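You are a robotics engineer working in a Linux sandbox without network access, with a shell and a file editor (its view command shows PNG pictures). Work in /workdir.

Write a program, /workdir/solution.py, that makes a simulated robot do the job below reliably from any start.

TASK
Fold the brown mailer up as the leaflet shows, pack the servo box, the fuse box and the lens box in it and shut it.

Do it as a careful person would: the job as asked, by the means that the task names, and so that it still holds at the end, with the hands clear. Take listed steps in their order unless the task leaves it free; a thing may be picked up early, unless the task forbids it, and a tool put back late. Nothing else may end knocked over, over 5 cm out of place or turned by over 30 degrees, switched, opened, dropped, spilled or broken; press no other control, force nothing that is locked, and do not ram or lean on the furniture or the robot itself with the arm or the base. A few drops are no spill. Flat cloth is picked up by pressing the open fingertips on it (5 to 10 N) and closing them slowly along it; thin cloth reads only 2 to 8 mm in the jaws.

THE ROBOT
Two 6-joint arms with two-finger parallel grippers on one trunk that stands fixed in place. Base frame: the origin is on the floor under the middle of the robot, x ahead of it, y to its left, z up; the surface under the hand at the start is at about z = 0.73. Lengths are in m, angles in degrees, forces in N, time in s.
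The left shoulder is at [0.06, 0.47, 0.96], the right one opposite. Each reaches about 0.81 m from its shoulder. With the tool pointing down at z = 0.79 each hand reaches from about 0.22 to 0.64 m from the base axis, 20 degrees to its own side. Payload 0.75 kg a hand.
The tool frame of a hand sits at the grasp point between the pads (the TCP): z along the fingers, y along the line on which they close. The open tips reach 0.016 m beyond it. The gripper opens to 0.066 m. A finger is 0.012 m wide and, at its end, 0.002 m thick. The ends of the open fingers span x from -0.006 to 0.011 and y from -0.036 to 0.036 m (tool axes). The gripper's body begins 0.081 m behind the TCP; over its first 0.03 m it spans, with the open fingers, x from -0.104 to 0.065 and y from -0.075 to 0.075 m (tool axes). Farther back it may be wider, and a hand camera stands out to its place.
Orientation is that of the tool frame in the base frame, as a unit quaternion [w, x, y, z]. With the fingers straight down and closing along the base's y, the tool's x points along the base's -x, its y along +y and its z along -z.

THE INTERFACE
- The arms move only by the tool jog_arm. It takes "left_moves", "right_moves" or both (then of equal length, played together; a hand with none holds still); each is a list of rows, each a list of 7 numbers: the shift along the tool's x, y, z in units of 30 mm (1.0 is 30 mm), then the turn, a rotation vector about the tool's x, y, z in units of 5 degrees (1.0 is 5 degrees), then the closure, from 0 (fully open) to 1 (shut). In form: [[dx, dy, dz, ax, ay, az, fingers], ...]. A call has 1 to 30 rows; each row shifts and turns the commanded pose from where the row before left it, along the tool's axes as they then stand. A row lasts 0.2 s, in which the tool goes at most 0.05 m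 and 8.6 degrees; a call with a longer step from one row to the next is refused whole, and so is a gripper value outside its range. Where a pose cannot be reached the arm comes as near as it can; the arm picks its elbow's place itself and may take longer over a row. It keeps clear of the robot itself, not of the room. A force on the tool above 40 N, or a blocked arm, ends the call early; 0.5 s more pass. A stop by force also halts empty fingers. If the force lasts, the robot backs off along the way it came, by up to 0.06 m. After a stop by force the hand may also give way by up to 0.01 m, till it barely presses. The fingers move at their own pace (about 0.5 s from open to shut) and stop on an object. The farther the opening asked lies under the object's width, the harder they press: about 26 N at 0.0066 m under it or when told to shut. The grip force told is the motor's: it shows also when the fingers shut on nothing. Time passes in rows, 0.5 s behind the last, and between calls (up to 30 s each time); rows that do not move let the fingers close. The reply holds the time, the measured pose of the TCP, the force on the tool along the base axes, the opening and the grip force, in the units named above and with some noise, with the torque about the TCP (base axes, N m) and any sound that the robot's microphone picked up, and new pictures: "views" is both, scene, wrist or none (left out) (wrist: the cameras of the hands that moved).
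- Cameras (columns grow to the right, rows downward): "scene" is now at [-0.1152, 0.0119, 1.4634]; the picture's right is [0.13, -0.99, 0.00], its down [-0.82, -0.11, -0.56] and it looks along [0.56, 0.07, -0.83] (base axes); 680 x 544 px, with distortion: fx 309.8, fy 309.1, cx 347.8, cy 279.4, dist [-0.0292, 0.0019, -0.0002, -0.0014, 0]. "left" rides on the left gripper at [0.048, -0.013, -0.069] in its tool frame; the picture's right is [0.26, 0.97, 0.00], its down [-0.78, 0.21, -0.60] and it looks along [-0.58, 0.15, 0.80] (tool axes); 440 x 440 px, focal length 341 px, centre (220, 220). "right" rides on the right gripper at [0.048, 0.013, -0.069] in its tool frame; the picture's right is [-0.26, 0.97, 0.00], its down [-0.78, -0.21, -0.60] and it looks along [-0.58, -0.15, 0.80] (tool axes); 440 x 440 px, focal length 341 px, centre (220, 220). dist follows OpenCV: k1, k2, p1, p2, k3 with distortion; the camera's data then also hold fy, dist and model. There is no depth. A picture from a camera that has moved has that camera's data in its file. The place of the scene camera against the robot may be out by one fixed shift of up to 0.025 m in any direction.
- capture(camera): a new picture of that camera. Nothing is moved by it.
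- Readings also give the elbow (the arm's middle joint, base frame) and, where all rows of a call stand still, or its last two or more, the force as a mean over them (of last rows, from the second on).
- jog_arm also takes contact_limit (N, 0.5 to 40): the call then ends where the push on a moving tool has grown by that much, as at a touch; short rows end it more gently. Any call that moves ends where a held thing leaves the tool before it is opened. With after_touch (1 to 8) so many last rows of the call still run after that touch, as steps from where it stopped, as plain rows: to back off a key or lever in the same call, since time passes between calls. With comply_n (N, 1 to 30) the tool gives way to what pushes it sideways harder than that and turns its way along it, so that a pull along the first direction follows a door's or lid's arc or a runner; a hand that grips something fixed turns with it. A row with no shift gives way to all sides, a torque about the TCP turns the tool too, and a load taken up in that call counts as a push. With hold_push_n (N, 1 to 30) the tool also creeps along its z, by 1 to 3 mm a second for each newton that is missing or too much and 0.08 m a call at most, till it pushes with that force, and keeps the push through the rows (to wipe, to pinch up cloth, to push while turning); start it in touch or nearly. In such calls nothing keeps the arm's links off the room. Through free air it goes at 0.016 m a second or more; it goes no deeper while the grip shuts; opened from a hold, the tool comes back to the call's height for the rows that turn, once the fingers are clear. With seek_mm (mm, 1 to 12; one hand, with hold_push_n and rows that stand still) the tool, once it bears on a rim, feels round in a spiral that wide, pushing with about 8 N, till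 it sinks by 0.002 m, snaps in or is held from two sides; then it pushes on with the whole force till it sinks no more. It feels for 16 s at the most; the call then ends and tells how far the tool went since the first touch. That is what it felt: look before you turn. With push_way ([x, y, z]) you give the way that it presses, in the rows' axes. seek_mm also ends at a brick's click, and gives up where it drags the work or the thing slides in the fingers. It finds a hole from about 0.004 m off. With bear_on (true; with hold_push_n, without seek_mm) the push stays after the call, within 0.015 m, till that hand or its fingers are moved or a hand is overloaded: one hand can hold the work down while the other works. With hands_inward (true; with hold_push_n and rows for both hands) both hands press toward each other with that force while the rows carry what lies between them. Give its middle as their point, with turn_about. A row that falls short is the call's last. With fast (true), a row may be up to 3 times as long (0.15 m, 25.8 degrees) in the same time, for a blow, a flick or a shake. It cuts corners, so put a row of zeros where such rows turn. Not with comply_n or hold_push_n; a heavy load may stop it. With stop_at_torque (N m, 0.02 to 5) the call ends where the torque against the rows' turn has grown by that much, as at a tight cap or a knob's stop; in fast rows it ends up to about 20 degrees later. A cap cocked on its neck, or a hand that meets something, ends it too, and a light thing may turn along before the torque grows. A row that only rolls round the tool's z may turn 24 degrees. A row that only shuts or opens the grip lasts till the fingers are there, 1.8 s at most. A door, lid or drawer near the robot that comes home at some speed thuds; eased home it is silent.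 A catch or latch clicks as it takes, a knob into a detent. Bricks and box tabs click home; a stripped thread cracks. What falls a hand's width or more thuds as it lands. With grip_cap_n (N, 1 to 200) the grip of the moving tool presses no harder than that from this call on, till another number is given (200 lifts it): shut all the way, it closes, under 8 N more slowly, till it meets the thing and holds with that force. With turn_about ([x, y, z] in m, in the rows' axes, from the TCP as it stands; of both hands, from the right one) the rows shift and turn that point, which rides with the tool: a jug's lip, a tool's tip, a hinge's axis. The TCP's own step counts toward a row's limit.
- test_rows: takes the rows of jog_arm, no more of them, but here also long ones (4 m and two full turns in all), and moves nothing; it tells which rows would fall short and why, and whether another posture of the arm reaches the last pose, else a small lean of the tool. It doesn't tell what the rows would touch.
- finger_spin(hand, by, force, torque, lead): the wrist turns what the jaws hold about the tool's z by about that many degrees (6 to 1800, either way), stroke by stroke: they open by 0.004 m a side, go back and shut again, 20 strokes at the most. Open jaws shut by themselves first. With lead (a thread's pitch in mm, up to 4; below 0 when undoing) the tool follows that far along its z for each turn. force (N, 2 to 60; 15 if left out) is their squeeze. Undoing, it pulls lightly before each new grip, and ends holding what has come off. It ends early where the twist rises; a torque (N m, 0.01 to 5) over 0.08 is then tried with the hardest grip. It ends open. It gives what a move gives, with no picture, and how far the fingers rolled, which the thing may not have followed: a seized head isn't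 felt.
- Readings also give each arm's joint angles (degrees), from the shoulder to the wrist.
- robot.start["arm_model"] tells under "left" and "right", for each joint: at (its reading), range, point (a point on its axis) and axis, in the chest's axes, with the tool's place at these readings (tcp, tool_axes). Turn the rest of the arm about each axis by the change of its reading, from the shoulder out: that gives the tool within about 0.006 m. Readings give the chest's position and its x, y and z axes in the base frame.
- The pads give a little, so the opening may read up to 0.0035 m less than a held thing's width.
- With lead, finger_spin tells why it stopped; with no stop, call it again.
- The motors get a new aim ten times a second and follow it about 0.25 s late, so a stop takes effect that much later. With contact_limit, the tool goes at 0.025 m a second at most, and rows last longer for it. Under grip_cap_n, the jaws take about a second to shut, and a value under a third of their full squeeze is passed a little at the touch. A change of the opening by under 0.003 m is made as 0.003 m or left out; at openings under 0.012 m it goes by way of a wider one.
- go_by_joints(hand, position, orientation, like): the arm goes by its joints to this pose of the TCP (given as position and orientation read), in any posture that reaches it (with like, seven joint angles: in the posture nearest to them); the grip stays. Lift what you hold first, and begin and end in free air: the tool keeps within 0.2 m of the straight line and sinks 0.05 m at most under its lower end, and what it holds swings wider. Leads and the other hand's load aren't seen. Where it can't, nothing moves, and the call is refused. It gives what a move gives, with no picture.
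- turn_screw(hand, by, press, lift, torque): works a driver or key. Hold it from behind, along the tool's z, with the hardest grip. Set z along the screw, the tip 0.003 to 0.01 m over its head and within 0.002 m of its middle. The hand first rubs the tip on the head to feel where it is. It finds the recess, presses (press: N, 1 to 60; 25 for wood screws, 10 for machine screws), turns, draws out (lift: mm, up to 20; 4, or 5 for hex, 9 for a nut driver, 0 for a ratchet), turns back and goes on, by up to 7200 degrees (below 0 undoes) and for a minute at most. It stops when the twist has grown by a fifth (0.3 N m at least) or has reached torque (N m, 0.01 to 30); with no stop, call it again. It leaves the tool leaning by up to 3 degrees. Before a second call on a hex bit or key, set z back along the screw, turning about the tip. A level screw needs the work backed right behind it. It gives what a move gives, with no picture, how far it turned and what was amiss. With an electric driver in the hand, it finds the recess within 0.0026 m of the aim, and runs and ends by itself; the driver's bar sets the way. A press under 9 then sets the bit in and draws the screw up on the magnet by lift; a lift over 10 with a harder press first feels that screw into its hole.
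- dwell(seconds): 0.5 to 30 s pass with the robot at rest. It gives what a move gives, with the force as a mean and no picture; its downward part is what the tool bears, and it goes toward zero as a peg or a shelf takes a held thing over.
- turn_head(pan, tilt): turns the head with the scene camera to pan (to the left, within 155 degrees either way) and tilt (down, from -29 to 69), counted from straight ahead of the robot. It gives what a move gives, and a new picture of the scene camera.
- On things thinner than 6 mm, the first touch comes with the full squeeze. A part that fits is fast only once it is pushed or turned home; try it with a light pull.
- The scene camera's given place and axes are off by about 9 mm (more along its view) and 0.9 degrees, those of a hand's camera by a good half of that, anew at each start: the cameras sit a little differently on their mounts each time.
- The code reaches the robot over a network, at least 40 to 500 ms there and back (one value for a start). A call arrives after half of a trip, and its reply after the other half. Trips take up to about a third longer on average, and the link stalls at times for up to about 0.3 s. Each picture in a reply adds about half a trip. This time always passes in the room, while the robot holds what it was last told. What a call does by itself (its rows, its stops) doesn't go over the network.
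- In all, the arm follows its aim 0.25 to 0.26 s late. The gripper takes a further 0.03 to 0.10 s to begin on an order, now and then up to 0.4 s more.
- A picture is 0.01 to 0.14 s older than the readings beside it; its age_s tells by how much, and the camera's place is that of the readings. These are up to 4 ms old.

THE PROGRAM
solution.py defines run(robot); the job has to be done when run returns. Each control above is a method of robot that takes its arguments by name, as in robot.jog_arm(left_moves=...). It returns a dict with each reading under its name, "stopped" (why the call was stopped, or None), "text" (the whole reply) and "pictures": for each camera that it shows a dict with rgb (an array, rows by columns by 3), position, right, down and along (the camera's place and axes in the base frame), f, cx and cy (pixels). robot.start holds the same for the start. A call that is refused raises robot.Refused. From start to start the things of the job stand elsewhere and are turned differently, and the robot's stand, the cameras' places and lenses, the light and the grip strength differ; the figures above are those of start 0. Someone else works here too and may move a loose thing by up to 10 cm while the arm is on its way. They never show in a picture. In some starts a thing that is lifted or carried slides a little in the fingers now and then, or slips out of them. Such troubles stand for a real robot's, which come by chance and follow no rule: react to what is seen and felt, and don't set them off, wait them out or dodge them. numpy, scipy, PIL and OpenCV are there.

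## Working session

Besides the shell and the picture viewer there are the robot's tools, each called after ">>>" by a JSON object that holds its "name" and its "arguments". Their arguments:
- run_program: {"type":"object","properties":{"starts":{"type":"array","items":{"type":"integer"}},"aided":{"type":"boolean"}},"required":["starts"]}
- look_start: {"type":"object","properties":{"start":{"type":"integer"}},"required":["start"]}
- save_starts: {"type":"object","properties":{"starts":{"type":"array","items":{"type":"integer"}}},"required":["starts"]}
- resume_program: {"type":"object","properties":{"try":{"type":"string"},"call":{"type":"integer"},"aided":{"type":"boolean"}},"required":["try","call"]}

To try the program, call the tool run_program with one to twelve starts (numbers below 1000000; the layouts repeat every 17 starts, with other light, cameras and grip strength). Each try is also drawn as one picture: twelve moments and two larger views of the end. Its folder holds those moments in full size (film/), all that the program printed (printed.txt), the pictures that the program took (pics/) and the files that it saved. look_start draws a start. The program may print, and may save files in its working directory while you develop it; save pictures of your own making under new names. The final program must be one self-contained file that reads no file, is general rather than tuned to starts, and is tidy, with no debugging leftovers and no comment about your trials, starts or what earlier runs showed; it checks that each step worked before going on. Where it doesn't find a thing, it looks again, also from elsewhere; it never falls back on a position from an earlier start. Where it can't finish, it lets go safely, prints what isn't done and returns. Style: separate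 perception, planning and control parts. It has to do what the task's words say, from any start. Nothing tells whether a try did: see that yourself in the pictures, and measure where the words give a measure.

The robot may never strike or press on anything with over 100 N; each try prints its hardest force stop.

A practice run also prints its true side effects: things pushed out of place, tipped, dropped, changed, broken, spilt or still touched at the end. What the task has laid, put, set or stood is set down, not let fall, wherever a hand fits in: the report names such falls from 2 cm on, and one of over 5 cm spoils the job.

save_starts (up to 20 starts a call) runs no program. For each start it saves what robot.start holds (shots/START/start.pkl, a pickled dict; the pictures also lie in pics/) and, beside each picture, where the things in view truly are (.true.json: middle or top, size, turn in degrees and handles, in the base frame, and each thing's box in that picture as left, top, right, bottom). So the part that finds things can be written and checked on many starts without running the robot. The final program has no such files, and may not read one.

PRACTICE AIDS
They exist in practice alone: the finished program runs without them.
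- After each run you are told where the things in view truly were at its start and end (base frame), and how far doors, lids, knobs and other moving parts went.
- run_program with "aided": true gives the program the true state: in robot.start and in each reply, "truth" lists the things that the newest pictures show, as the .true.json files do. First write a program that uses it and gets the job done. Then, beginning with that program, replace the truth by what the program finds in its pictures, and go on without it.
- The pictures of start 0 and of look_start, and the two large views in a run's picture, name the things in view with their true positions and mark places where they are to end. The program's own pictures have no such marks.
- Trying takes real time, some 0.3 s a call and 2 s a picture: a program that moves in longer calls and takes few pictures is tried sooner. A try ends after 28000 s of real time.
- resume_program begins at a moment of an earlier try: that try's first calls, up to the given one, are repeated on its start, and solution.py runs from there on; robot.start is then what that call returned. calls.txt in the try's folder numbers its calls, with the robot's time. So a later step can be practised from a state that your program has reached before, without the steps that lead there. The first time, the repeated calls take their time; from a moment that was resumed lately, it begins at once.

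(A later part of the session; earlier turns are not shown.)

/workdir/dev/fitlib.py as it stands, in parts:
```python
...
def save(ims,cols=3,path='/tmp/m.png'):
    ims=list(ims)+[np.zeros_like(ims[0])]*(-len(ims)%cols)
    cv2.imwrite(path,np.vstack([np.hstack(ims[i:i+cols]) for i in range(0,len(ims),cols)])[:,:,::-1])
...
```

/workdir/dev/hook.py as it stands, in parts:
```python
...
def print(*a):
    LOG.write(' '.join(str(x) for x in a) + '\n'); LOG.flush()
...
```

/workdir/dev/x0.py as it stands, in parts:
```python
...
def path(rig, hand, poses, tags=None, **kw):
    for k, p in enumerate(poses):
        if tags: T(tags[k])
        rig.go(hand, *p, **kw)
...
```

```bash
cd /workdir; cat src/h_layout.py; sed -n 255,397p src/m_skills.py
```

```text
def work_places(bay):
    """Where the mailer is to lie (x, y, yaw): while it is flat, and once its back wall is up.

    That is a little to one side, since the hand on that side has to reach right across it.
    """
    y = np.clip(0.02 if bay.right > -0.3 else -0.02, bay.right + 0.245, bay.left - 0.33)
    return vec(min(0.28, bay.far - 0.29), y, 0), vec(0.38, y, 0)


def hand_for(y):
    return "left" if y > 0 else "right"


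def supposed(belief, place, folds=()):
    """The belief with the mailer at another place and, where given, with other folds."""
    other = belief.copy()
    other.x[POSE] = place
    for name in folds:
        other.x[FOLD[name]] = np.radians(folds[name])
    return other


def lies_at(belief, place, distance, degrees):
    off = belief.x[POSE] - place
    return np.hypot(*off[:2]) < distance and abs(off[2]) < np.radians(degrees)


def tow_holds(belief, hand):
    spots = [(hand + " outer", 0, 135), (hand + " outer", 40, 135), (hand + " outer", 20, 132), (hand + " outer", 0, 122),
             (hand + " back ear", 86, 118), (hand + " wing", 175, 105), ("lid", 190, 55), ("back", 86, 55), ("floor", 0, 55)]
    return [TowHold(*spot, angles) for spot in spots if all(abs(belief.fold(name)) < 4 for name in lineage(spot[0]))
            for angles in ((32, 0, -90), (25, 0, 0), (15, 15, 90), (25, 25, -90), (15, -15, 90), (20, 10, 0))]


def tow_plan(belief, obstacles_with, place):
    """A hold on the mailer for each hand, and how far toward a place they can tow it."""
    def poses(hand, hold):
        return [above(towing_pose(belief, hand, hold))] + [towing_pose(step, hand, hold) for step in way]

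    def fits(hand, hold):
        return all(around[hand].room_at(pose, table=False) > 7 * MM
                   for around, pose in zip(obstacles[:1] + obstacles, poses(hand, hold)))

    def apart(holds):
        return all(cKDTree(body_cloud(left)).query(body_cloud(right))[0].min() > 0.03
                   for left, right in zip(*map(poses, SIDE, holds)))

    start = belief.x[POSE]
    for share in (1, 0.5, 0.25):
        way = [supposed(belief, start + k * share * (place - start)) for k in (0, 0.25, 0.5, 0.75, 1)]
        obstacles = [obstacles_with(belief=step) for step in way]
        options = [[hold for hold in tow_holds(belief, hand) if fits(hand, hold)] for hand in SIDE]
        for holds in itertools.product(*options):
            if apart(holds):
                return dict(zip(SIDE, holds)), way[-1].x[POSE]
    raise NoWay("the hands cannot reach the mailer to tow it")


FLAT_WORK_ROOM = ((-30, 30, -245, 245), (150, 218, 130, 245))  # rectangles of u and v; v counts toward the lead hand
UPRIGHT_WORK_ROOM = ((-170, 62, -225, 225), (-110, 100, -172, 172), (-25, 65, -260, 260))


def lead_hand(bay):
    """The hand that reaches best over the middle of the work."""
    return hand_for(work_places(bay)[0][1])


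def work_room(bay, place, rectangles):
    """The outlines of the room that the hands need on the table round the mailer."""
    scale = vec(1, SIDE[lead_hand(bay)]) * MM
    return [place[:2] + np.array([(u0, v0), (u1, v0), (u1, v1), (u0, v1)]) * scale for u0, u1, v0, v1 in rectangles]


def swept_room(belief, place):
    """The outlines that the mailer's low panels pass through on the way to a place."""
    return [outline[:, :2] for step in np.linspace(belief.x[POSE], place, 12)
            for outline in panel_outlines(supposed(belief, step).frames()).values()
            if outline[:, 2].min() < TABLE + 0.025]


class Zones:
    """Parts of the table that are to be free of boxes."""

    def __init__(self, outlines):
        self.grid = TableMap(2 * MM, (0, -0.6), (0.8, 1.3))
        free = np.ones(self.grid.places.shape[:2], np.uint8)
        for outline in outlines:
            cv2.fillPoly(free, [self.cells(outline)[:, ::-1].astype(np.int32)], 0)
        self.distance = cv2.distanceTransform(free, cv2.DIST_L2, 5) * self.grid.cell

    def cells(self, points):
        return np.round((points[:, :2] - self.grid.places[0, 0]) / self.grid.cell).astype(int)

    def gap(self, box):
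        return self.distance[tuple(self.cells(box_rim(box)).T)].min()


def box_rim(box):
    shares = np.array([(a, b, 0) for a in (-0.5, -0.25, 0, 0.25, 0.5) for b in (-0.5, 0, 0.5)])
    return box.place + (shares * BOX_SIZE[box.name]) @ rot(Z, box.yaw).T


Grasp = namedtuple("Grasp", "hand quarter tilt")  # with an even quarter turn the jaws span the box's width
GRASPS = list(itertools.starmap(Grasp, itertools.product(SIDE, range(4), (0, 10, 18, 26, -12, -24))))
HOVER = 0.07
SLOTS = {"servo": (6, -32, 0), "fuse": (26, 25, 90), "lens": (-19, 25, 90)}  # u, v, yaw
OPEN_BOX = {"front": 90, "back": 90, **{f"{side} {part}": 90 for side in SIDE
                                        for part in ("front ear", "back ear", "outer", "top", "inner")}}


def grasp_width(box, grasp):
    return BOX_SIZE[box.name][1 - grasp.quarter % 2]


def grasp_pose(box, grasp, play=18):
    """The hand round a box with its jaws `play` millimetres wider than the box."""
    axes = rot(Z, box.yaw + 90 * grasp.quarter) @ DOWN @ rot(Y, grasp.tilt)
    return at_tip(box.place + 7 * MM * Z, axes, grip_for(grasp_width(box, grasp) / MM + play))


def hover_pose(box, grasp):
    """From where the hand's camera looks at a box that it is to grip or has set down."""
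    pose = grasp_pose(box, grasp)
    return shifted(pose, -HOVER * pose.axes[:, 2])


def way_in(box, grasp, inside):
    """From where a box is lowered to its place, and to where the hand backs off."""
    pose = grasp_pose(box, grasp, 5)
    return shifted(pose, -0.085 * pose.axes[:, 2] if inside else 0.03 * Z)


def slot(belief, name):
    u, v, yaw = SLOTS[name]
    return Box(name, belief.point(u, v, CARD / MM), np.degrees(belief.x[2]) + yaw)


def is_packed(belief, box):
    """Whether a box stands in the mailer, clear of where the tuck and the wings go."""
    return np.all(np.abs((box_rim(box) - belief.point(6, 0, 0)) @ belief.axes[:, :2]) < vec(52, 74) * MM)


def rated_grasps(box, obstacles, grasps=GRASPS):
    """The grasps that fit round a box where it stands, each with the room that it has."""
    rated = {}
    for grasp in grasps:
        pose = grasp_pose(box, grasp)
        room = min(obstacles[grasp.hand].room_at(stop, table=False) for stop in (pose, shifted(pose, 0.03 * Z), hover_pose(box, grasp)))
        if room > 4 * MM:
            rated[grasp] = min(room, (FULL_OPENING - grasp_width(box, grasp)) / 2)
    return rated


def best_transfer(grasps, target, obstacles, inside):
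    """Of some rated grasps, the one with the most room for setting the box down at a target: (grasp, target) or None.

    The target may come back turned by half a turn.
    """
    best, most = None, 2 * MM
    for (grasp, room), half_turn in itertools.product(grasps.items(), (0, 180)):
        turned = target._replace(yaw=target.yaw + half_turn)
        for pose in (grasp_pose(turned, grasp, 5), way_in(turned, grasp, inside)):
            room = min(room, 0.02, obstacles[grasp.hand].room_at(pose, table=False)) if room > most else room
        if room > most:
            best, most = (grasp, turned), room
    return best


def parking_plan(box, grasps, bay, obstacles, zones, later, target, packing_obstacles):
    """A grasp and a place outside some zones for a box, or None.

    Near places are preferred, those outside the zones `later`, and those from which one grasp takes the box to its target.
    """
    packing = [grasp for grasp in GRASPS if best_transfer({grasp: 1}, target, packing_obstacles, True)]
    places = [Box(box.name, vec(x, y, TABLE), yaw) for x in np.arange(bay.far - 0.03, 0.22, -0.0125)
              for y in np.arange(bay.right + 0.032, bay.left - 0.02, 0.0125) for yaw in (0, 90, 45, 135)]
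    costed = [(np.linalg.norm(place.place - box.place) + 0.3 * bool(later and later.gap(place) < 6 * MM), place)
              for place in places if within_bay(bay, box_rim(place)) and zones.gap(place) > 6 * MM]
    best, least = None, np.inf
    for cost, place in sorted(costed, key=lambda item: item[0]):
        if cost < min(least, 0.75) and abs(place.place[1] - box.place[1]) < 0.3:
            cost += 0 if rated_grasps(place, packing_obstacles, packing) else 0.2 if later else np.inf
            transfer = cost < least and best_transfer(grasps, place, obstacles, False)
            if transfer:
                best, least = transfer, cost
    return best


def within_bay(bay, points):
    return np.all((points[:, :2] > (0.2, bay.right + 0.012)) & (points[:, :2] < (bay.far - 0.008, bay.left)))
                    if self.sight_box(hand, name, target):
                        return True
        return False

    def search_views(self):
        """Views of the bay: the scene camera's with the arms out of its way, then the hands' from above."""
        for hand in SIDE:
            self.go_home(hand)
        yield self.view("scene")
        middle = (self.bay.left + self.bay.right) / 2
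        for hand, x, y in itertools.product(SIDE, (0.27, 0.46), (0.22, 0.05)):
            pose = vantage_near(self.obstacles(hand), vec(x, middle + SIDE[hand] * y, TABLE), 0.32, 0, 10, 90)
            if pose is not None:
                self.go_home(OTHER[hand])
                self.travel(hand, pose, hold=2)
                yield self.view(hand)

    def find_box(self, name):
        """Searches the table for a box; the place where it has just been missed comes last."""
        last = self.boxes.pop(name, None)
        tried = [last.place[:2]] if last else []
        centre = last.place[:2] if last else vec(0.38, (self.bay.left + self.bay.right) / 2)
        for view in self.search_views():
            spots = spot_boxes(self.belief, view, name, self.bay)
            for spot in sorted(spots, key=lambda spot: np.linalg.norm(spot - centre) + (spot[1] > self.bay.left)):
                taken = [box.place[:2] for box in self.boxes.values()]
                if all(np.linalg.norm(spot - other) > 0.015 for other in tried + taken):
                    if self.inspect(name, spot):
                        return
                    tried.append(spot)
        if not (last and self.inspect(name, last.place)):
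            raise Failure(f"the {name} box is not to be seen")

    def box(self, name):
        if name not in self.boxes:
            self.find_box(name)
        return self.boxes[name]

    def check_boxes(self, names):
        """Finds those of some boxes again that the scene camera does not show where they were."""
        view = self.view("scene")
        for name in names:
            box = self.boxes.get(name)
            spots = spot_boxes(self.belief, view, name, self.bay)
            if box is None or not (any(np.linalg.norm(spot - box.place[:2]) < 0.015 for spot in spots)
                                   or self.inspect(name, box.place)):
                self.find_box(name)

    def grasps(self, name):
        """The grasps for a box; for one at the bay's border they may reach over it."""
        box = self.box(name)
        grasps = rated_grasps(box, self.both_obstacles(without=name))
        if not grasps:
            self.bay.clearings.append(box.place)
            grasps = rated_grasps(box, self.both_obstacles(without=name))
        return {grasp: room / (1 + self.failed_grasps[name].count(grasp)) for grasp, room in grasps.items()}

    def holds(self, hand, width):
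        return width - 4.5 * MM < self.rig.opening(hand) < width + 2 * MM

    def pick(self, name, grasp):
        """Grips a box, if it is still where the grasp was planned; tells whether it does."""
        rig, hand, planned = self.rig, grasp.hand, self.boxes[name]
        self.go_home(OTHER[hand])
        self.travel(hand, hover_pose(planned, grasp), hold=2, **FREE_GRIP)
        if not self.sight_box(hand, name, planned.place):
            self.find_box(name)
            return False
        turned = wrap(self.boxes[name].yaw - planned.yaw, 180)
        box = self.boxes[name] = self.boxes[name]._replace(yaw=planned.yaw + turned)
        if abs(turned) > 8 or np.linalg.norm(box.place - planned.place) > 8 * MM:
            return False
        pose = grasp_pose(box, grasp)
        rig.go(hand, shifted(pose, 0.025 * Z), hold=1)
        rig.land(hand, pose, step=0.006, hold=1)
        if rig.lag(hand)[2] < 4 * MM:
            rig.grip(hand, 1.0, hold=4, grip_cap_n=15)
            if self.holds(hand, grasp_width(box, grasp)):
                return True
            rig.grip(hand, pose.grip, **FREE_GRIP)
        rig.go(hand, shifted(pose, 0.025 * Z), hover_pose(box, grasp))
        return False

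    def transfer(self, name, grasp, target, inside=False):
        """Carries a box, low over the table, to a target and sees where it has come to stand."""
        self.failed_grasps[name].append(tuple(grasp))
        if not self.pick(name, grasp):
            return
        rig, hand, box = self.rig, grasp.hand, self.boxes[name]
        offset = (rig.pose(hand).position - grasp_pose(box, grasp).position) @ rig.goal(hand).axes * (1, 0, 1)
        held, over, down = (shifted(pose, pose.axes @ offset)._replace(grip=1.0)
                            for pose in (grasp_pose(box, grasp), way_in(target, grasp, inside), grasp_pose(target, grasp)))
        obstacles = self.obstacles(hand, without=name, load=(box_cloud(box) - held.position) @ held.axes)
        stops = [shifted(held, 0.025 * Z), over]
        beside = shifted(down, self.belief.point(-20, SIDE[hand] * 160, 28) - target.place)
        if inside and obstacles.room_at(beside) > CLEARANCE:
            stops.insert(1, beside)
        try:
            route = [pose for a, b in zip(stops, stops[1:])
                     for pose in plan_route(obstacles, a, b, waypoints(self.belief, hand))]
            rig.arms[hand].carrying = True
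            rig.go(hand, stops[0], step=0.012)
            rig.go(hand, *route, hold=2)
            if not self.holds(hand, grasp_width(box, grasp)):
                raise Failure(f"the {name} box has slipped out")
            rig.go(hand, shifted(down, -0.028 * down.axes[:, 2]), step=0.015, hold=1)
            rig.land(hand, shifted(down, 6 * MM * Z), step=0.008, hold=1)
            rig.land(hand, down, step=0.003, hold=1)
            if rig.lag(hand)[2] > 5 * MM:
                raise Failure(f"the {name} box does not go down into its place")
        except Failure:
            del self.boxes[name]
            if rig.arms[hand].carrying and self.holds(hand, grasp_width(box, grasp)):
                rig.go(hand, *plan_route(obstacles, rig.goal(hand), stops[0], waypoints(self.belief, hand)), hold=1)
                rig.land(hand, held, hold=1)
            raise
        finally:
            rig.arms[hand].carrying = False
        self.boxes[name], self.failed_grasps[name] = target, []
        rig.grip(hand, grasp_pose(target, grasp, 5).grip, **FREE_GRIP)
        rig.go(hand, way_in(target, grasp, inside), *([] if inside else [hover_pose(target, grasp)]), step=0.02, hold=2)
        if not (self.sight_box(hand, name, target.place) or self.inspect(name, target.place)):
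            self.find_box(name)

    def park(self, names, zones, later=None):
        """Moves one of some boxes out of some zones, if it may be to where it is no hindrance later and easy to pack."""
        packing = supposed(self.belief, work_places(self.bay)[1], OPEN_BOX) if later else self.belief
        for name in names:
            plan = parking_plan(self.box(name), self.grasps(name), self.bay, self.both_obstacles(without=name), zones, later,
                                slot(packing, name), self.both_obstacles(belief=packing, without=name))
            if plan:
                return self.transfer(name, *plan)
        raise NoWay(f"no free place for the {' or '.join(names)} box")

    def make_room(self, needed, later):
        """Clears the outlines `needed` of boxes, and as far as there is room also those needed `later`."""
        def standing_in(zones):
            return [name for name in BOX_SIZE if zones.gap(self.box(name)) < 2 * MM]

        needed, later = Zones(needed), Zones(later)
        self.check_boxes(BOX_SIZE)
        self.ensure("move the boxes out of the way", lambda: not standing_in(needed),
                    lambda: self.park(standing_in(needed), needed, later), tries=8)
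```

```bash
cd /workdir; sed -n 1,185p src/n_job.py; echo ......; sed -n 385,460p src/n_job.py; echo .....; sed -n 575,610p src/n_job.py
```

```text
# ----------------------------------------------------------------------------
# The job, step by step
# ----------------------------------------------------------------------------

class Job(Boxes):
    vain_nips = 0  # how many nips in a row have slipped off; the next one bears down harder for each

    @property
    def lead(self):
        return lead_hand(self.bay)

    @property
    def helper(self):
        return OTHER[self.lead]

    def steps(self):
        return [("find the mailer and calibrate the arms", self.get_bearings),
                ("lay the blank out within reach", self.lay_out),
                ("lift the edges of the side walls", self.lift_side_edges),
                ("raise the back wall", self.raise_back),
                ("raise the front wall", self.raise_front),
                ("turn the ears in", self.turn_ears),
                ("fold and lock one side wall", self.fold_first_side),
                ("fold and lock the other side wall", self.fold_second_side),
                ("press the side walls level", self.level_walls),
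                ("pack the boxes", self.pack_boxes),
                ("bend the tuck and the wings", self.bend_flaps),
                ("shut the lid", self.shut_lid)]

    def reach_fold(self, hinge, least, act, tries=3):
        self.ensure(f"fold the {hinge} part", lambda: self.belief.knows(hinge) and self.belief.fold(hinge) >= least, act, tries)

    def get_bearings(self):
        for hand in SIDE:
            self.rig.jump(hand, home(hand))
        for head in (None, (0, 56), (12, 62), (-12, 50)):
            if head:
                self.rig.call("turn_head", pan=head[0], tilt=head[1])
            view = self.view("scene")
            fit = search_mailer(self.belief, view)
            self.bay = survey_bay(fit.belief, view) if trusted(fit) and fit.score > 40 else None
            if self.bay:
                break
        else:
            raise Failure("the mailer and its bay are not to be seen")
        self.belief.adopt(fit.belief)
        self.ensure("calibrate the arms", lambda: all(self.belief.spread(ZEROS[hand])[3:].max() < 0.012 for hand in SIDE),
                    lambda: self.calibrate(CALIBRATION_VIEWS))
        self.bay = survey_bay(self.belief, self.view("scene")) or self.bay

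    def calibrate(self, views):
        """Learns the arms' and cameras' errors by looking at the flat blank in many attitudes."""
        for hand in SIDE:
            for *angles, (u, v), distance in views:
                pose = vantage_near(self.obstacles(hand), self.belief.point(u, SIDE[hand] * v, 0), distance, *angles)
                if pose is not None:
                    with contextlib.suppress(NoWay):
                        self.travel(hand, pose, hold=2)
                        self.look(hand, slip=0)
                        self.belief.adopt(fit_fingers(self.belief, self.last_views[hand]))
            self.go_home(hand)

    def lay_out(self):
        flat, upright = work_places(self.bay)

        def make_room():
            self.make_room(swept_room(self.belief, flat) + work_room(self.bay, flat, FLAT_WORK_ROOM),
                           work_room(self.bay, upright, UPRIGHT_WORK_ROOM))

        def tow():
            make_room()
            self.tow(flat)

        self.ensure("tow the blank", lambda: lies_at(self.belief, flat, 8 * MM, 3), tow, tries=5)
        self.calibrate(WORKING_VIEWS)
        self.belief.end_calibration()
        make_room()

    def nip(self, hand, nip):
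        """Spans a low panel with the jaws and rolls the hand over the inner finger, which creases the panel up."""
        rig = self.rig

        def pose(roll, opening=FULL_OPENING):
            return shifted(nip_pose(self.belief, nip, roll, opening), aside)

        def pinching(rolls):
            return [pose(roll, rig.opening(hand))._replace(grip=1.0) for roll in rolls]

        self.approach(hand, lambda: shifted(nip_pose(self.belief, nip, NIP_LEVEL), 8 * MM * Z), back=0.04)
        hinge, before = self.belief.axes @ PANELS[nip.panel].axis, self.belief.fold(nip.panel)
        aside, push = -(rig.lag(hand) @ hinge) * hinge, nip.push + min(3 * self.vain_nips, 8)
        with self.folding({nip.panel: (before + 13, 9)}):
            rig.land(hand, nip_pose(self.belief, nip, NIP_LEVEL))
            rig.press(hand, push, nip.finger)
            level = np.degrees(np.arcsin(unit(rig.tip(hand, -nip.finger) - rig.tip(hand, nip.finger))[2])) - 0.7
            rig.go(hand, pose(NIP_LEVEL, FULL_OPENING - (nip.gap + 3) * MM), hold=1)
            rig.go(hand, *pinching([level]), hold=5, grip_cap_n=nip.squeeze)
            span = rig.opening(hand)
            rig.go(hand, *pinching(np.linspace(level, nip.roll, 7)[1:]), step_angle=8.3, hold=2, grip_cap_n=nip.squeeze)
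            if rig.opening(hand) > 0.85 * span:
                rig.exert(hand, -Z * nip.push * 0.7, nip.finger)
                rig.go(hand, *pinching(nip.roll - vec(7, 15, 22)), grip_cap_n=6)
                off = shifted(pose(nip.roll - 22), 3 * MM * Z)
            else:
                off = shifted(rig.goal(hand), 8 * MM * Z)._replace(grip=grip_for(rig.opening(hand) / MM + 10))
            rig.exert(hand, 0)
            rig.go(hand, off, shifted(pose(8), 0.018 * Z), step_angle=5, **FREE_GRIP)
        self.measure(hand, [nip.panel], least=1)
        self.vain_nips = self.vain_nips + 1 if self.belief.fold(nip.panel) < before + 3 else 0

    def lift_edge(self, hand, part, least):
        def act():
            self.go_home(OTHER[hand])
            self.nip(hand, nip_for(hand, part))

        self.reach_fold(nip_for(hand, part).panel, least, act, tries=5)

    def lift_side_edges(self):
        for hand in (self.helper, self.lead):
            self.lift_edge(hand, "inner", 17)

    def raise_back(self):
        hand, wing = self.lead, self.lead + " wing"

        def by_the_wing():
            self.lift_edge(hand, "wing", 13)
            self.anchor(self.helper)
            with self.folding({"back": (48, 15), "lid": (1, 3), "tuck": (0, 2), wing: (15, 8)}):
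                self.swing_back_up(hand)
            self.measure(hand, ["back", "lid", wing])

        def by_the_tuck():
            self.anchor(self.helper)
            with self.folding({"back": (80, 6), "lid": (1, 3), "tuck": (0, 3)}):
                self.bend(hand, "back", 146, lambda angle: back_push_pose(self.belief, hand, angle), "tuck", 1.25, 20)
            self.measure(hand, ["back", "lid", "tuck"])

        self.reach_fold("back", 30, by_the_wing)
        self.reach_fold("back", 76, by_the_tuck)

    def swing_back_up(self, hand):
        """Slides a finger under a wing, grips it, and swings the lid and the back wall up by it."""
        rig = self.rig

        def hold(back, grip=1.0):
            return wing_hold_pose(self.belief, hand, back, grip)

        self.approach(hand, lambda: scoop_pose(self.belief, hand, 145))
        rig.go(hand, scoop_pose(self.belief, hand, 112), hold(0, 0.0), step=0.006)
        rig.go(hand, *(hold(0, grip) for grip in np.linspace(0.1, 0.9, 9)))
        rig.go(hand, hold(0), hold=3, grip_cap_n=14)
        for angles in (np.linspace(8, 102, 12), np.linspace(92, 60, 4)):
            rig.go(hand, *map(hold, angles), step=0.012)
        rig.grip(hand, 0.6, **FREE_GRIP)
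        rig.back_out(hand, 0.05)

    def put_in_place(self):
        """Brings the mailer to the place where its walls are folded, or at least near it."""
        place = work_places(self.bay)[1]
        move = self.drag if self.lead + " outer" in self.belief.settled else self.tow
        try:
            self.ensure("tow the mailer", lambda: lies_at(self.belief, place, 12 * MM, 4), lambda: move(place))
        except Failure:
            if not lies_at(self.belief, place, 30 * MM, 10):
                raise

    def keep_in_place(self, hand):
        self.put_in_place()
        self.anchor(hand)

    def raise_front(self):
        hand, nip = self.lead, nip_for(self.lead, "front")

        def lift():
            self.keep_in_place(self.helper)
            self.nip(hand, nip_for(hand, "flat front") if self.belief.fold("front") < 7 else nip)

        def curl():
            self.keep_in_place(self.helper)
            with self.folding({"front": (80, 8)}):
                self.curl_front(hand, nip)
            self.retire(hand)
            self.measure(hand, ["front"])
......
        rig.press(hand, 0)
        rig.shift(hand, 0.015 * Z)

    def clamp(self, hand):
        """Holds the mailer by a locked side wall."""
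        if not self.rig.grips(hand):
            self.approach(hand, lambda: over_wall_pose(self.belief, hand, 10, 89.7, 75, 26), back=0.01)
            self.rig.land(hand, over_wall_pose(self.belief, hand, 10, 89.7, 35, 26), step=0.015)
            self.rig.grip(hand, 1.0, hold=4)
            self.rig.press(hand, 8)

    def drag(self, place):
        """Slides the mailer to a place by the side wall that was locked first."""
        rig, hand = self.rig, self.lead
        self.go_home(self.helper)
        self.clamp(hand)
        rig.press(hand, 0)
        end = carried(rig.goal(hand), self.belief.x[POSE], place)
        self.belief.reset(POSE, place, (6 * MM, 6 * MM, 0.05))
        rig.go(hand, end, step=0.008, step_angle=2, hold=2)
        rig.press(hand, 8)
        self.look(hand)

    def level_wall(self, hand):
        """Presses a locked side wall's top level; a slight push inward keeps the empty mailer from tipping."""
        def act():
            for each in (OTHER[hand], hand):
                self.go_home(each)
            self.bear_on(hand, lambda: wall_levelling_pose(self.belief, hand), 5, back=0.02)
            self.rig.press(hand, 20, aside=-3.5 * SIDE[hand] * self.belief.axes @ Y)
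            self.rig.wait(1)

        self.ensure(f"press the {hand} wall level", lambda: self.holds_down(hand), act)
        self.retire(hand)
        self.look(hand, slip=2 * MM)

    def level_walls(self):
        self.look(slip=2 * MM)
        self.put_in_place()
        for hand in (self.lead, self.helper):
            try:
                self.level_wall(hand)
            except Failure:
                print(f"The {hand} wall is locked, but its top may not lie quite level.")

    def pack(self, name):
        def act():
            plan = best_transfer(self.grasps(name), slot(self.belief, name), self.both_obstacles(without=name), True)
            if plan:
                self.transfer(name, *plan, inside=True)
            else:
                self.park([name], Zones(swept_room(self.belief, self.belief.x[POSE])))

        self.ensure(f"pack the {name} box", lambda: is_packed(self.belief, self.box(name)), act, tries=6)

    def pack_boxes(self):
        for name in SLOTS:
            self.pack(name)

    def hold_inside(self, hand):
        """Holds the mailer down by the packed box on the hand's side."""
        def pose():
            return inside_hold_pose(self.belief, hand, self.boxes["fuse" if hand == "left" else "servo"])

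        if not self.rig.pressing(hand):
            self.go_home(OTHER[hand])
            self.travel(hand, shifted(pose(), 8 * MM * Z - 0.085 * pose().axes[:, 2]))
            self.rig.go(hand, shifted(pose(), 8 * MM * Z))
            self.rig.land(hand, pose())
            self.rig.press(hand, 15)

    def leave_inside(self, hand):
        if self.rig.pressing(hand):
            self.rig.exert(hand, 0)
            self.rig.shift(hand, 5 * MM * Z)
            self.rig.back_out(hand, 0.085)
.....

        def angles(at):
            keys = [(self.belief.fold("lid"), self.belief.fold("tuck")), (53, 78), (54, 96), (55, 113), (62, 114), (70, 107)]
            return between_keys(keys, at)

        def pose(at):
            return straddle_pose(self.belief, hand, *angles(at))

        self.approach(hand, lambda: shifted(pose(0), 8 * MM * Z), back=0.02)
        for at in np.arange(0.5, 5.1, 0.5):
            if not self.holds_down(OTHER[hand]):
                raise Failure("the finger has slipped off the side wall")
            folds = dict(zip(("lid", "tuck"), angles(at)))
            rig.exert(hand, min(3, 1 + at) * inner_normal(self.belief, "tuck", folds)
                      + np.interp(at, (0, 3, 5), (0, 1, 2.5)) * inner_normal(self.belief, "lid", folds))
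            rig.go(hand, pose(at - 0.25), pose(at), step=0.005, step_angle=3)
        rig.exert(hand, -3 * Z, at=TIP + 0.025 * s * Y)
        rig.go(hand, lid_press_pose(self.belief, hand, 71, 46, -24), lid_press_pose(self.belief, hand, 72), step_angle=3)
        rig.go(hand, *(lid_press_pose(self.belief, hand, lid) for lid in (78, 84, 91)), step=0.005)
        rig.press(hand, 6, s)
        rig.wait(10)
        self.retire(hand)


def run(robot):
    job = Job(robot)
    steps = job.steps()
    try:
        while steps:
            steps[0][1]()
            steps.pop(0)
        print("The mailer is folded, packed and shut.")
    except Failure as failure:
        print(f"Stopped: {failure}. Not done: {'; '.join(name for name, _ in steps)}.")
    with contextlib.suppress(Failure):
        job.let_go()
```

```bash
cd /workdir; wc -l runs/111_start323/calls.txt; ls runs/111_start323/pics/*.png | tail -40 | tr '\n' ' '; tail -60 runs/111_start323/calls.txt | tr '\n' ';'; ls dev
```

```text
654 runs/111_start323/calls.txt
runs/111_start323/pics/422_right.png runs/111_start323/pics/430_scene.png runs/111_start323/pics/431_left.png runs/111_start323/pics/452_scene.png runs/111_start323/pics/453_left.png runs/111_start323/pics/457_scene.png runs/111_start323/pics/458_right.png runs/111_start323/pics/465_scene.png runs/111_start323/pics/466_left.png runs/111_start323/pics/470_scene.png runs/111_start323/pics/471_left.png runs/111_start323/pics/520_scene.png runs/111_start323/pics/521_left.png runs/111_start323/pics/528_scene.png runs/111_start323/pics/529_right.png runs/111_start323/pics/550_scene.png runs/111_start323/pics/551_right.png runs/111_start323/pics/554_scene.png runs/111_start323/pics/555_right.png runs/111_start323/pics/603_scene.png runs/111_start323/pics/605_scene.png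 runs/111_start323/pics/606_left.png runs/111_start323/pics/615_scene.png runs/111_start323/pics/616_left.png runs/111_start323/pics/619_scene.png runs/111_start323/pics/620_right.png runs/111_start323/pics/629_scene.png runs/111_start323/pics/630_right.png runs/111_start323/pics/633_right.png runs/111_start323/pics/635_scene.png runs/111_start323/pics/637_left.png runs/111_start323/pics/639_left.png runs/111_start323/pics/641_left.png runs/111_start323/pics/643_left.png runs/111_start323/pics/645_right.png runs/111_start323/pics/657_scene.png runs/111_start323/pics/662_scene.png runs/111_start323/pics/667_scene.png runs/111_start323/pics/672_scene.png runs/111_start323/pics/677_scene.png 595 1304.6 s jog_arm;596 1305.8 s jog_arm;597 1306.6 s jog_arm;598 1307.4 s jog_arm;599 1308.2 s jog_arm;600 1309.0 s jog_arm;601 1310.6 s dwell;602 1312.2 s jog_arm;603 1312.3 s capture;604 1312.5 s capture;605 1323.8 s jog_arm;606 1328.0 s jog_arm;607 1328.1 s capture;608 1332.6 s jog_arm;609 1332.7 s capture;610 1336.2 s jog_arm;611 1336.3 s capture;612 1341.3 s jog_arm;613 1341.4 s capture;614 1344.3 s jog_arm;615 1344.4 s capture;616 1348.1 s jog_arm;617 1348.2 s capture;618 1354.9 s jog_arm;619 1355.0 s capture;620 1386.3 s jog_arm;621 1387.3 s jog_arm;622 1388.9 s jog_arm;623 1394.3 s jog_arm;624 1395.2 s go_by_joints;625 1396.4 s jog_arm;626 1397.4 s jog_arm;627 1399.0 s jog_arm;628 1403.5 s jog_arm;629 1404.4 s go_by_joints;630 1404.5 s capture;631 1435.3 s jog_arm;632 1436.2 s go_by_joints;633 1437.1 s jog_arm;634 1438.0 s go_by_joints;635 1438.1 s capture;636 1468.9 s jog_arm;637 1469.8 s go_by_joints;638 1470.7 s jog_arm;639 1471.6 s go_by_joints;640 1471.7 s capture;641 1502.5 s jog_arm;642 1503.4 s go_by_joints;643 1504.3 s jog_arm;644 1505.2 s go_by_joints;645 1505.2 s capture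;646 1536.1 s jog_arm;647 1537.0 s go_by_joints;648 1537.9 s jog_arm;649 1538.8 s go_by_joints;650 1538.8 s capture;651 1540.2 s jog_arm;652 1541.1 s go_by_joints;653 1542.0 s jog_arm;654 1542.9 s go_by_joints;E
L
S
T
base.py
bays.pkl
cal0.py
cal1.py
cal2.py
cal3.py
dry.py
e1.py
e2.py
ed.py
f1.py
ff.py
fitlib.py
heard.py
hook.py
hook_old.py
kin.py
kin0.py
last.sh
leftmost.py
lg.py
lib.py
lib0.py
lib1.py
lifts.py
locks.py
maps.py
mk.py
mk.sh
mont.py
moved.py
o_ear.py
opt.py
plot.py
reach.py
reach2.py
recal.py
relook.py
s0.py
series.py
sights.py
stiff.py
walls.py
x0.py
x1.py
x2.py
x3.py
x4.py
x5.py
x6.py
x7.py
x8.py
x9.py
xa.py
xb.py
xc.py
xd.py
```

```bash
cd /workdir; python3 - <<'E'
import glob,os
from PIL import Image,ImageDraw
ps=sorted(glob.glob('runs/111_start323/pics/*_scene.png'))
print(len(ps))
sel=ps[::max(1,len(ps)//19)][:19]+[ps[-1]]
a=Image.new('RGB',(5*360,4*290))
for i,p in enumerate(sel):
    im=Image.open(p).convert('RGB').crop((190,90,550,380)); ImageDraw.Draw(im).text((4,4),os.path.basename(p),fill='red'); a.paste(im,(i%5*360,i//5*290))
a.save('/tmp/s323.png')
ps=sorted((int(os.path.basename(p).split('_')[0]),p) for p in glob.glob('runs/111_start313/pics/*.png'))
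sel=[p for n,p in ps][-30:]
a=Image.new('RGB',(6*300,5*260))
for i,p in enumerate(sel):
    im=Image.open(p).convert('RGB')
    if 'scene' in p: im=im.crop((240,90,540,350))
    im=im.resize((300,260)); ImageDraw.Draw(im).text((4,4),os.path.basename(p),fill='red'); a.paste(im,(i%6*300,i//6*260))
a.save('/tmp/s313.png')
E
cat dev/dry.py | head -80; cat dev/mk.py
```

```text
88
"""Kinematic dry run: no pictures, folds as expected."""
import sys; sys.path.insert(0,'/workdir/dev')
from lib import *
import lib
NS=Job.__init__.__globals__
BAYS={}; QUICK='-q' in sys.argv; sys.argv=[a for a in sys.argv if a!='-q']
class Refused(Exception): pass
class Fake:
    Refused=Refused
    def __init__(s,start):
        s.start=pickle.load(open(f'/workdir/shots/{start}/start.pkl','rb')); s.n=0; s.t=0
        s.cmd={h:Pose(*read_pose(s.start,h),0.0) for h in SIDE}; s.q={h:read_joints(s.start,h) for h in SIDE}; s.width={h:None for h in SIDE}
    def reply(s):
        s.n+=1; r=dict(stopped=None,text='')
        for h in SIDE:
            q=s.q[h]; tool,axes,piv,d=chain(h,q); sag=SAG_PER_METRE*(d*np.cross(tool-0.12*axes[:,2]-piv,-Z)).sum(1); q=q+sag
            p,a=chain(h,q)[:2]; x,y,z,w=Rotation.from_matrix(a).as_quat(); k=-SIDE[h]; j=np.degrees(q)
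            r.update({h+'_wrist_torque':np.zeros(3),h+'_position':p,h+'_orientation':(w,x,y,z),h+'_joint angles':[k*j[0],j[1],0,j[2],k*j[3],j[4],k*j[5]],h+'_gripper_width':0.055 if s.cmd[h].grip==1 and 'nip' in where() else 0.009 if s.cmd[h].grip==1 and 'pinch_wall' in where() else FULL_OPENING*(1-s.cmd[h].grip),h+'_contact_force':np.zeros(3)})
        return r
    def jog_arm(s,**kw):
        for h in SIDE:
            for row in kw.get(h+'_moves',[]):
                c=s.cmd[h]; s.cmd[h]=Pose(c.position+c.axes@vec(*row[:3])*0.03,c.axes@from_rotvec(np.radians(vec(*row[3:6])*5)),row[6]); s.t+=0.2
                q=inverse_kinematics(h,*s.cmd[h][:2],s.q[h])
                if q is None: raise Failure('OUT OF REACH')
                if np.abs(q-s.q[h]).max()>np.radians(25) or np.any(np.abs(q)>np.radians([175,105,165,178,128,178])): s.warn=getattr(s,'warn',0)+1; s.warn<4 and print('   joints',h,where(),np.degrees(q).round(),np.degrees(np.abs(q-s.q[h]).max()).round())
                s.q[h]=q
        s.t+=0.7; return s.reply()
    def go_by_joints(s,hand,position,orientation,**kw):
        w,x,y,z=orientation; s.cmd[hand]=Pose(vec(*position),Rotation.from_quat([x,y,z,w]).as_matrix(),s.cmd[hand].grip); s.q[hand]=upright_joints(hand,*s.cmd[hand][:2]); return s.reply()
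    def dwell(s,seconds): s.t+=seconds; return s.reply()
def where():
    f=sys._getframe(); out=[]
    while f:
        if isinstance(f.f_locals.get('self'),Job) and f.f_code.co_name not in('ensure','reach_fold','<lambda>','act'): out.append(f.f_code.co_name)
        f=f.f_back
    return '/'.join(out[::-1][-3:])
class Dry(Job):
    def setup(s,start,bay,rng=None):
        T={t['name']:t for t in json.load(open(f'/workdir/shots/{start}/pics/000_scene.true.json'))['things']}
        m=T['brown mailer']; s.belief.reset(POSE,vec(*m['centre'][:2],np.radians(m['yaw']+90)),1e-3); s.bay=bay
        s.belief.reset(CALIBRATION,0,1e-4)
        s.true={n:Box(n,vec(*T[n+' box']['centre'][:2],TABLE),T[n+' box']['yaw']) for n in BOX_SIZE}
        for c in ('scene','left','right'): s.last_views[c]=View(c,s.rig.reply)
        for h in SIDE: s.rig.jump(h,home(h))
        s.log=[]
    def get_bearings(s): s.calibrate(CALIBRATION_VIEWS)
    def look(s,*h,slip=0,earlier=()):
        for k in FOLD.values(): s.belief.reset(k,s.belief.x[k],0.01 if s.belief.x[k] else 1e-4)
        s.belief.reset(POSE,s.belief.x[POSE],1e-3)
        for c in h: s.last_views[c]=s.last_views[c].imagined({k:read_joints(s.rig.reply,k) for k in SIDE},{k:s.rig.opening(k) for k in SIDE})
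        return Outcome(0,s.belief,set(),set())
    def find_box(s,name):
        if not s.inspect(name,s.true[name].place): raise Failure('cannot inspect '+name)
    def sight_box(s,hand,name,near): s.boxes[name]=s.true[name]; return True
    def check_boxes(s,names): [s.box(n) for n in names]
    def measure(s,hand,hinges,least=2):
        if QUICK: s.look()
        else: super().measure(hand,hinges,least)
    def holds(s,h,w): return True
    def holds_down(s,h): return s.rig.pressing(h)
    def lock_wall(s,hand): super().lock_wall(hand); s.rig.clicks+=2
    def transfer(s,name,grasp,target,inside=False):
        print(f'   {"pack" if inside else "PARK"} {name} {tuple(grasp)} {s.boxes[name].place[:2].round(3)} -> {target.place[:2].round(3)} {target.yaw%180:.0f}')
        old=s.pick; 
        def pick(n,g):
            ok=old(n,g); s.true[name]=target; return ok
        s.pick=pick
        try: super().transfer(name,grasp,target,inside)
        finally: del s.pick
def main(start,upto=99):
    r=Fake(start); j=Dry(r); j.setup(start,Bay(*BAYS[start],[])); t=time.time(); print('start',start,np.round(j.bay[:3],3),j.lead)
    for name,step in j.steps()[:upto]:
        try: step()
        except Failure as f: print('  FAILED',name,f); break
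    print(f'  calls {r.n} sim {r.t:.0f}s cpu {time.time()-t:.0f}s')
if __name__=='__main__':
    BAYS.update(pickle.load(open('/workdir/dev/bays.pkl','rb')))
    upto=int(sys.argv[1])
    for s in sys.argv[2:]: main(int(s),upto)
#!/usr/bin/env python3
"""mk.py [UPTO [run call]...] [NAME=value...] | final: src (+ hook) -> solution.py"""
import sys,glob,zlib,base64,pickle,py_compile
src=''.join(open(f).read() for f in sorted(glob.glob('/workdir/src/[a-y]_*.py')))
if sys.argv[1:2]==['final']:
    open('/workdir/solution.py','w').write(src); py_compile.compile('/workdir/solution.py',doraise=True); sys.exit()
opts=[a for a in sys.argv[1:] if '=' in a]; args=[a for a in sys.argv[1:] if '=' not in a]
states={}; upto=int(args[0]) if args else 99
for run,n in zip(args[1::2],args[2::2]):
    d=sorted(glob.glob('/workdir/runs/'+run+'*'))[0]; raw=open(f'{d}/state_{n}.pkl','rb').read(); s=pickle.loads(raw)
    t=s.get('time') or next(e for e in pickle.load(open(d+'/log.pkl','rb')) if e['n']==int(n))['reply']['time']
    states[float(t)]=base64.b64encode(zlib.compress(raw)).decode(); print('resume',d.split('/')[-1],'call',s['calls'],'t',t)
open('/workdir/solution.py','w').write(src+f'\nSTATES={states!r}\nUPTO={upto}\n'+open('/workdir/dev/hook.py').read()+'\n'.join(opts)+'\n')
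py_compile.compile('/workdir/solution.py',doraise=True)
```

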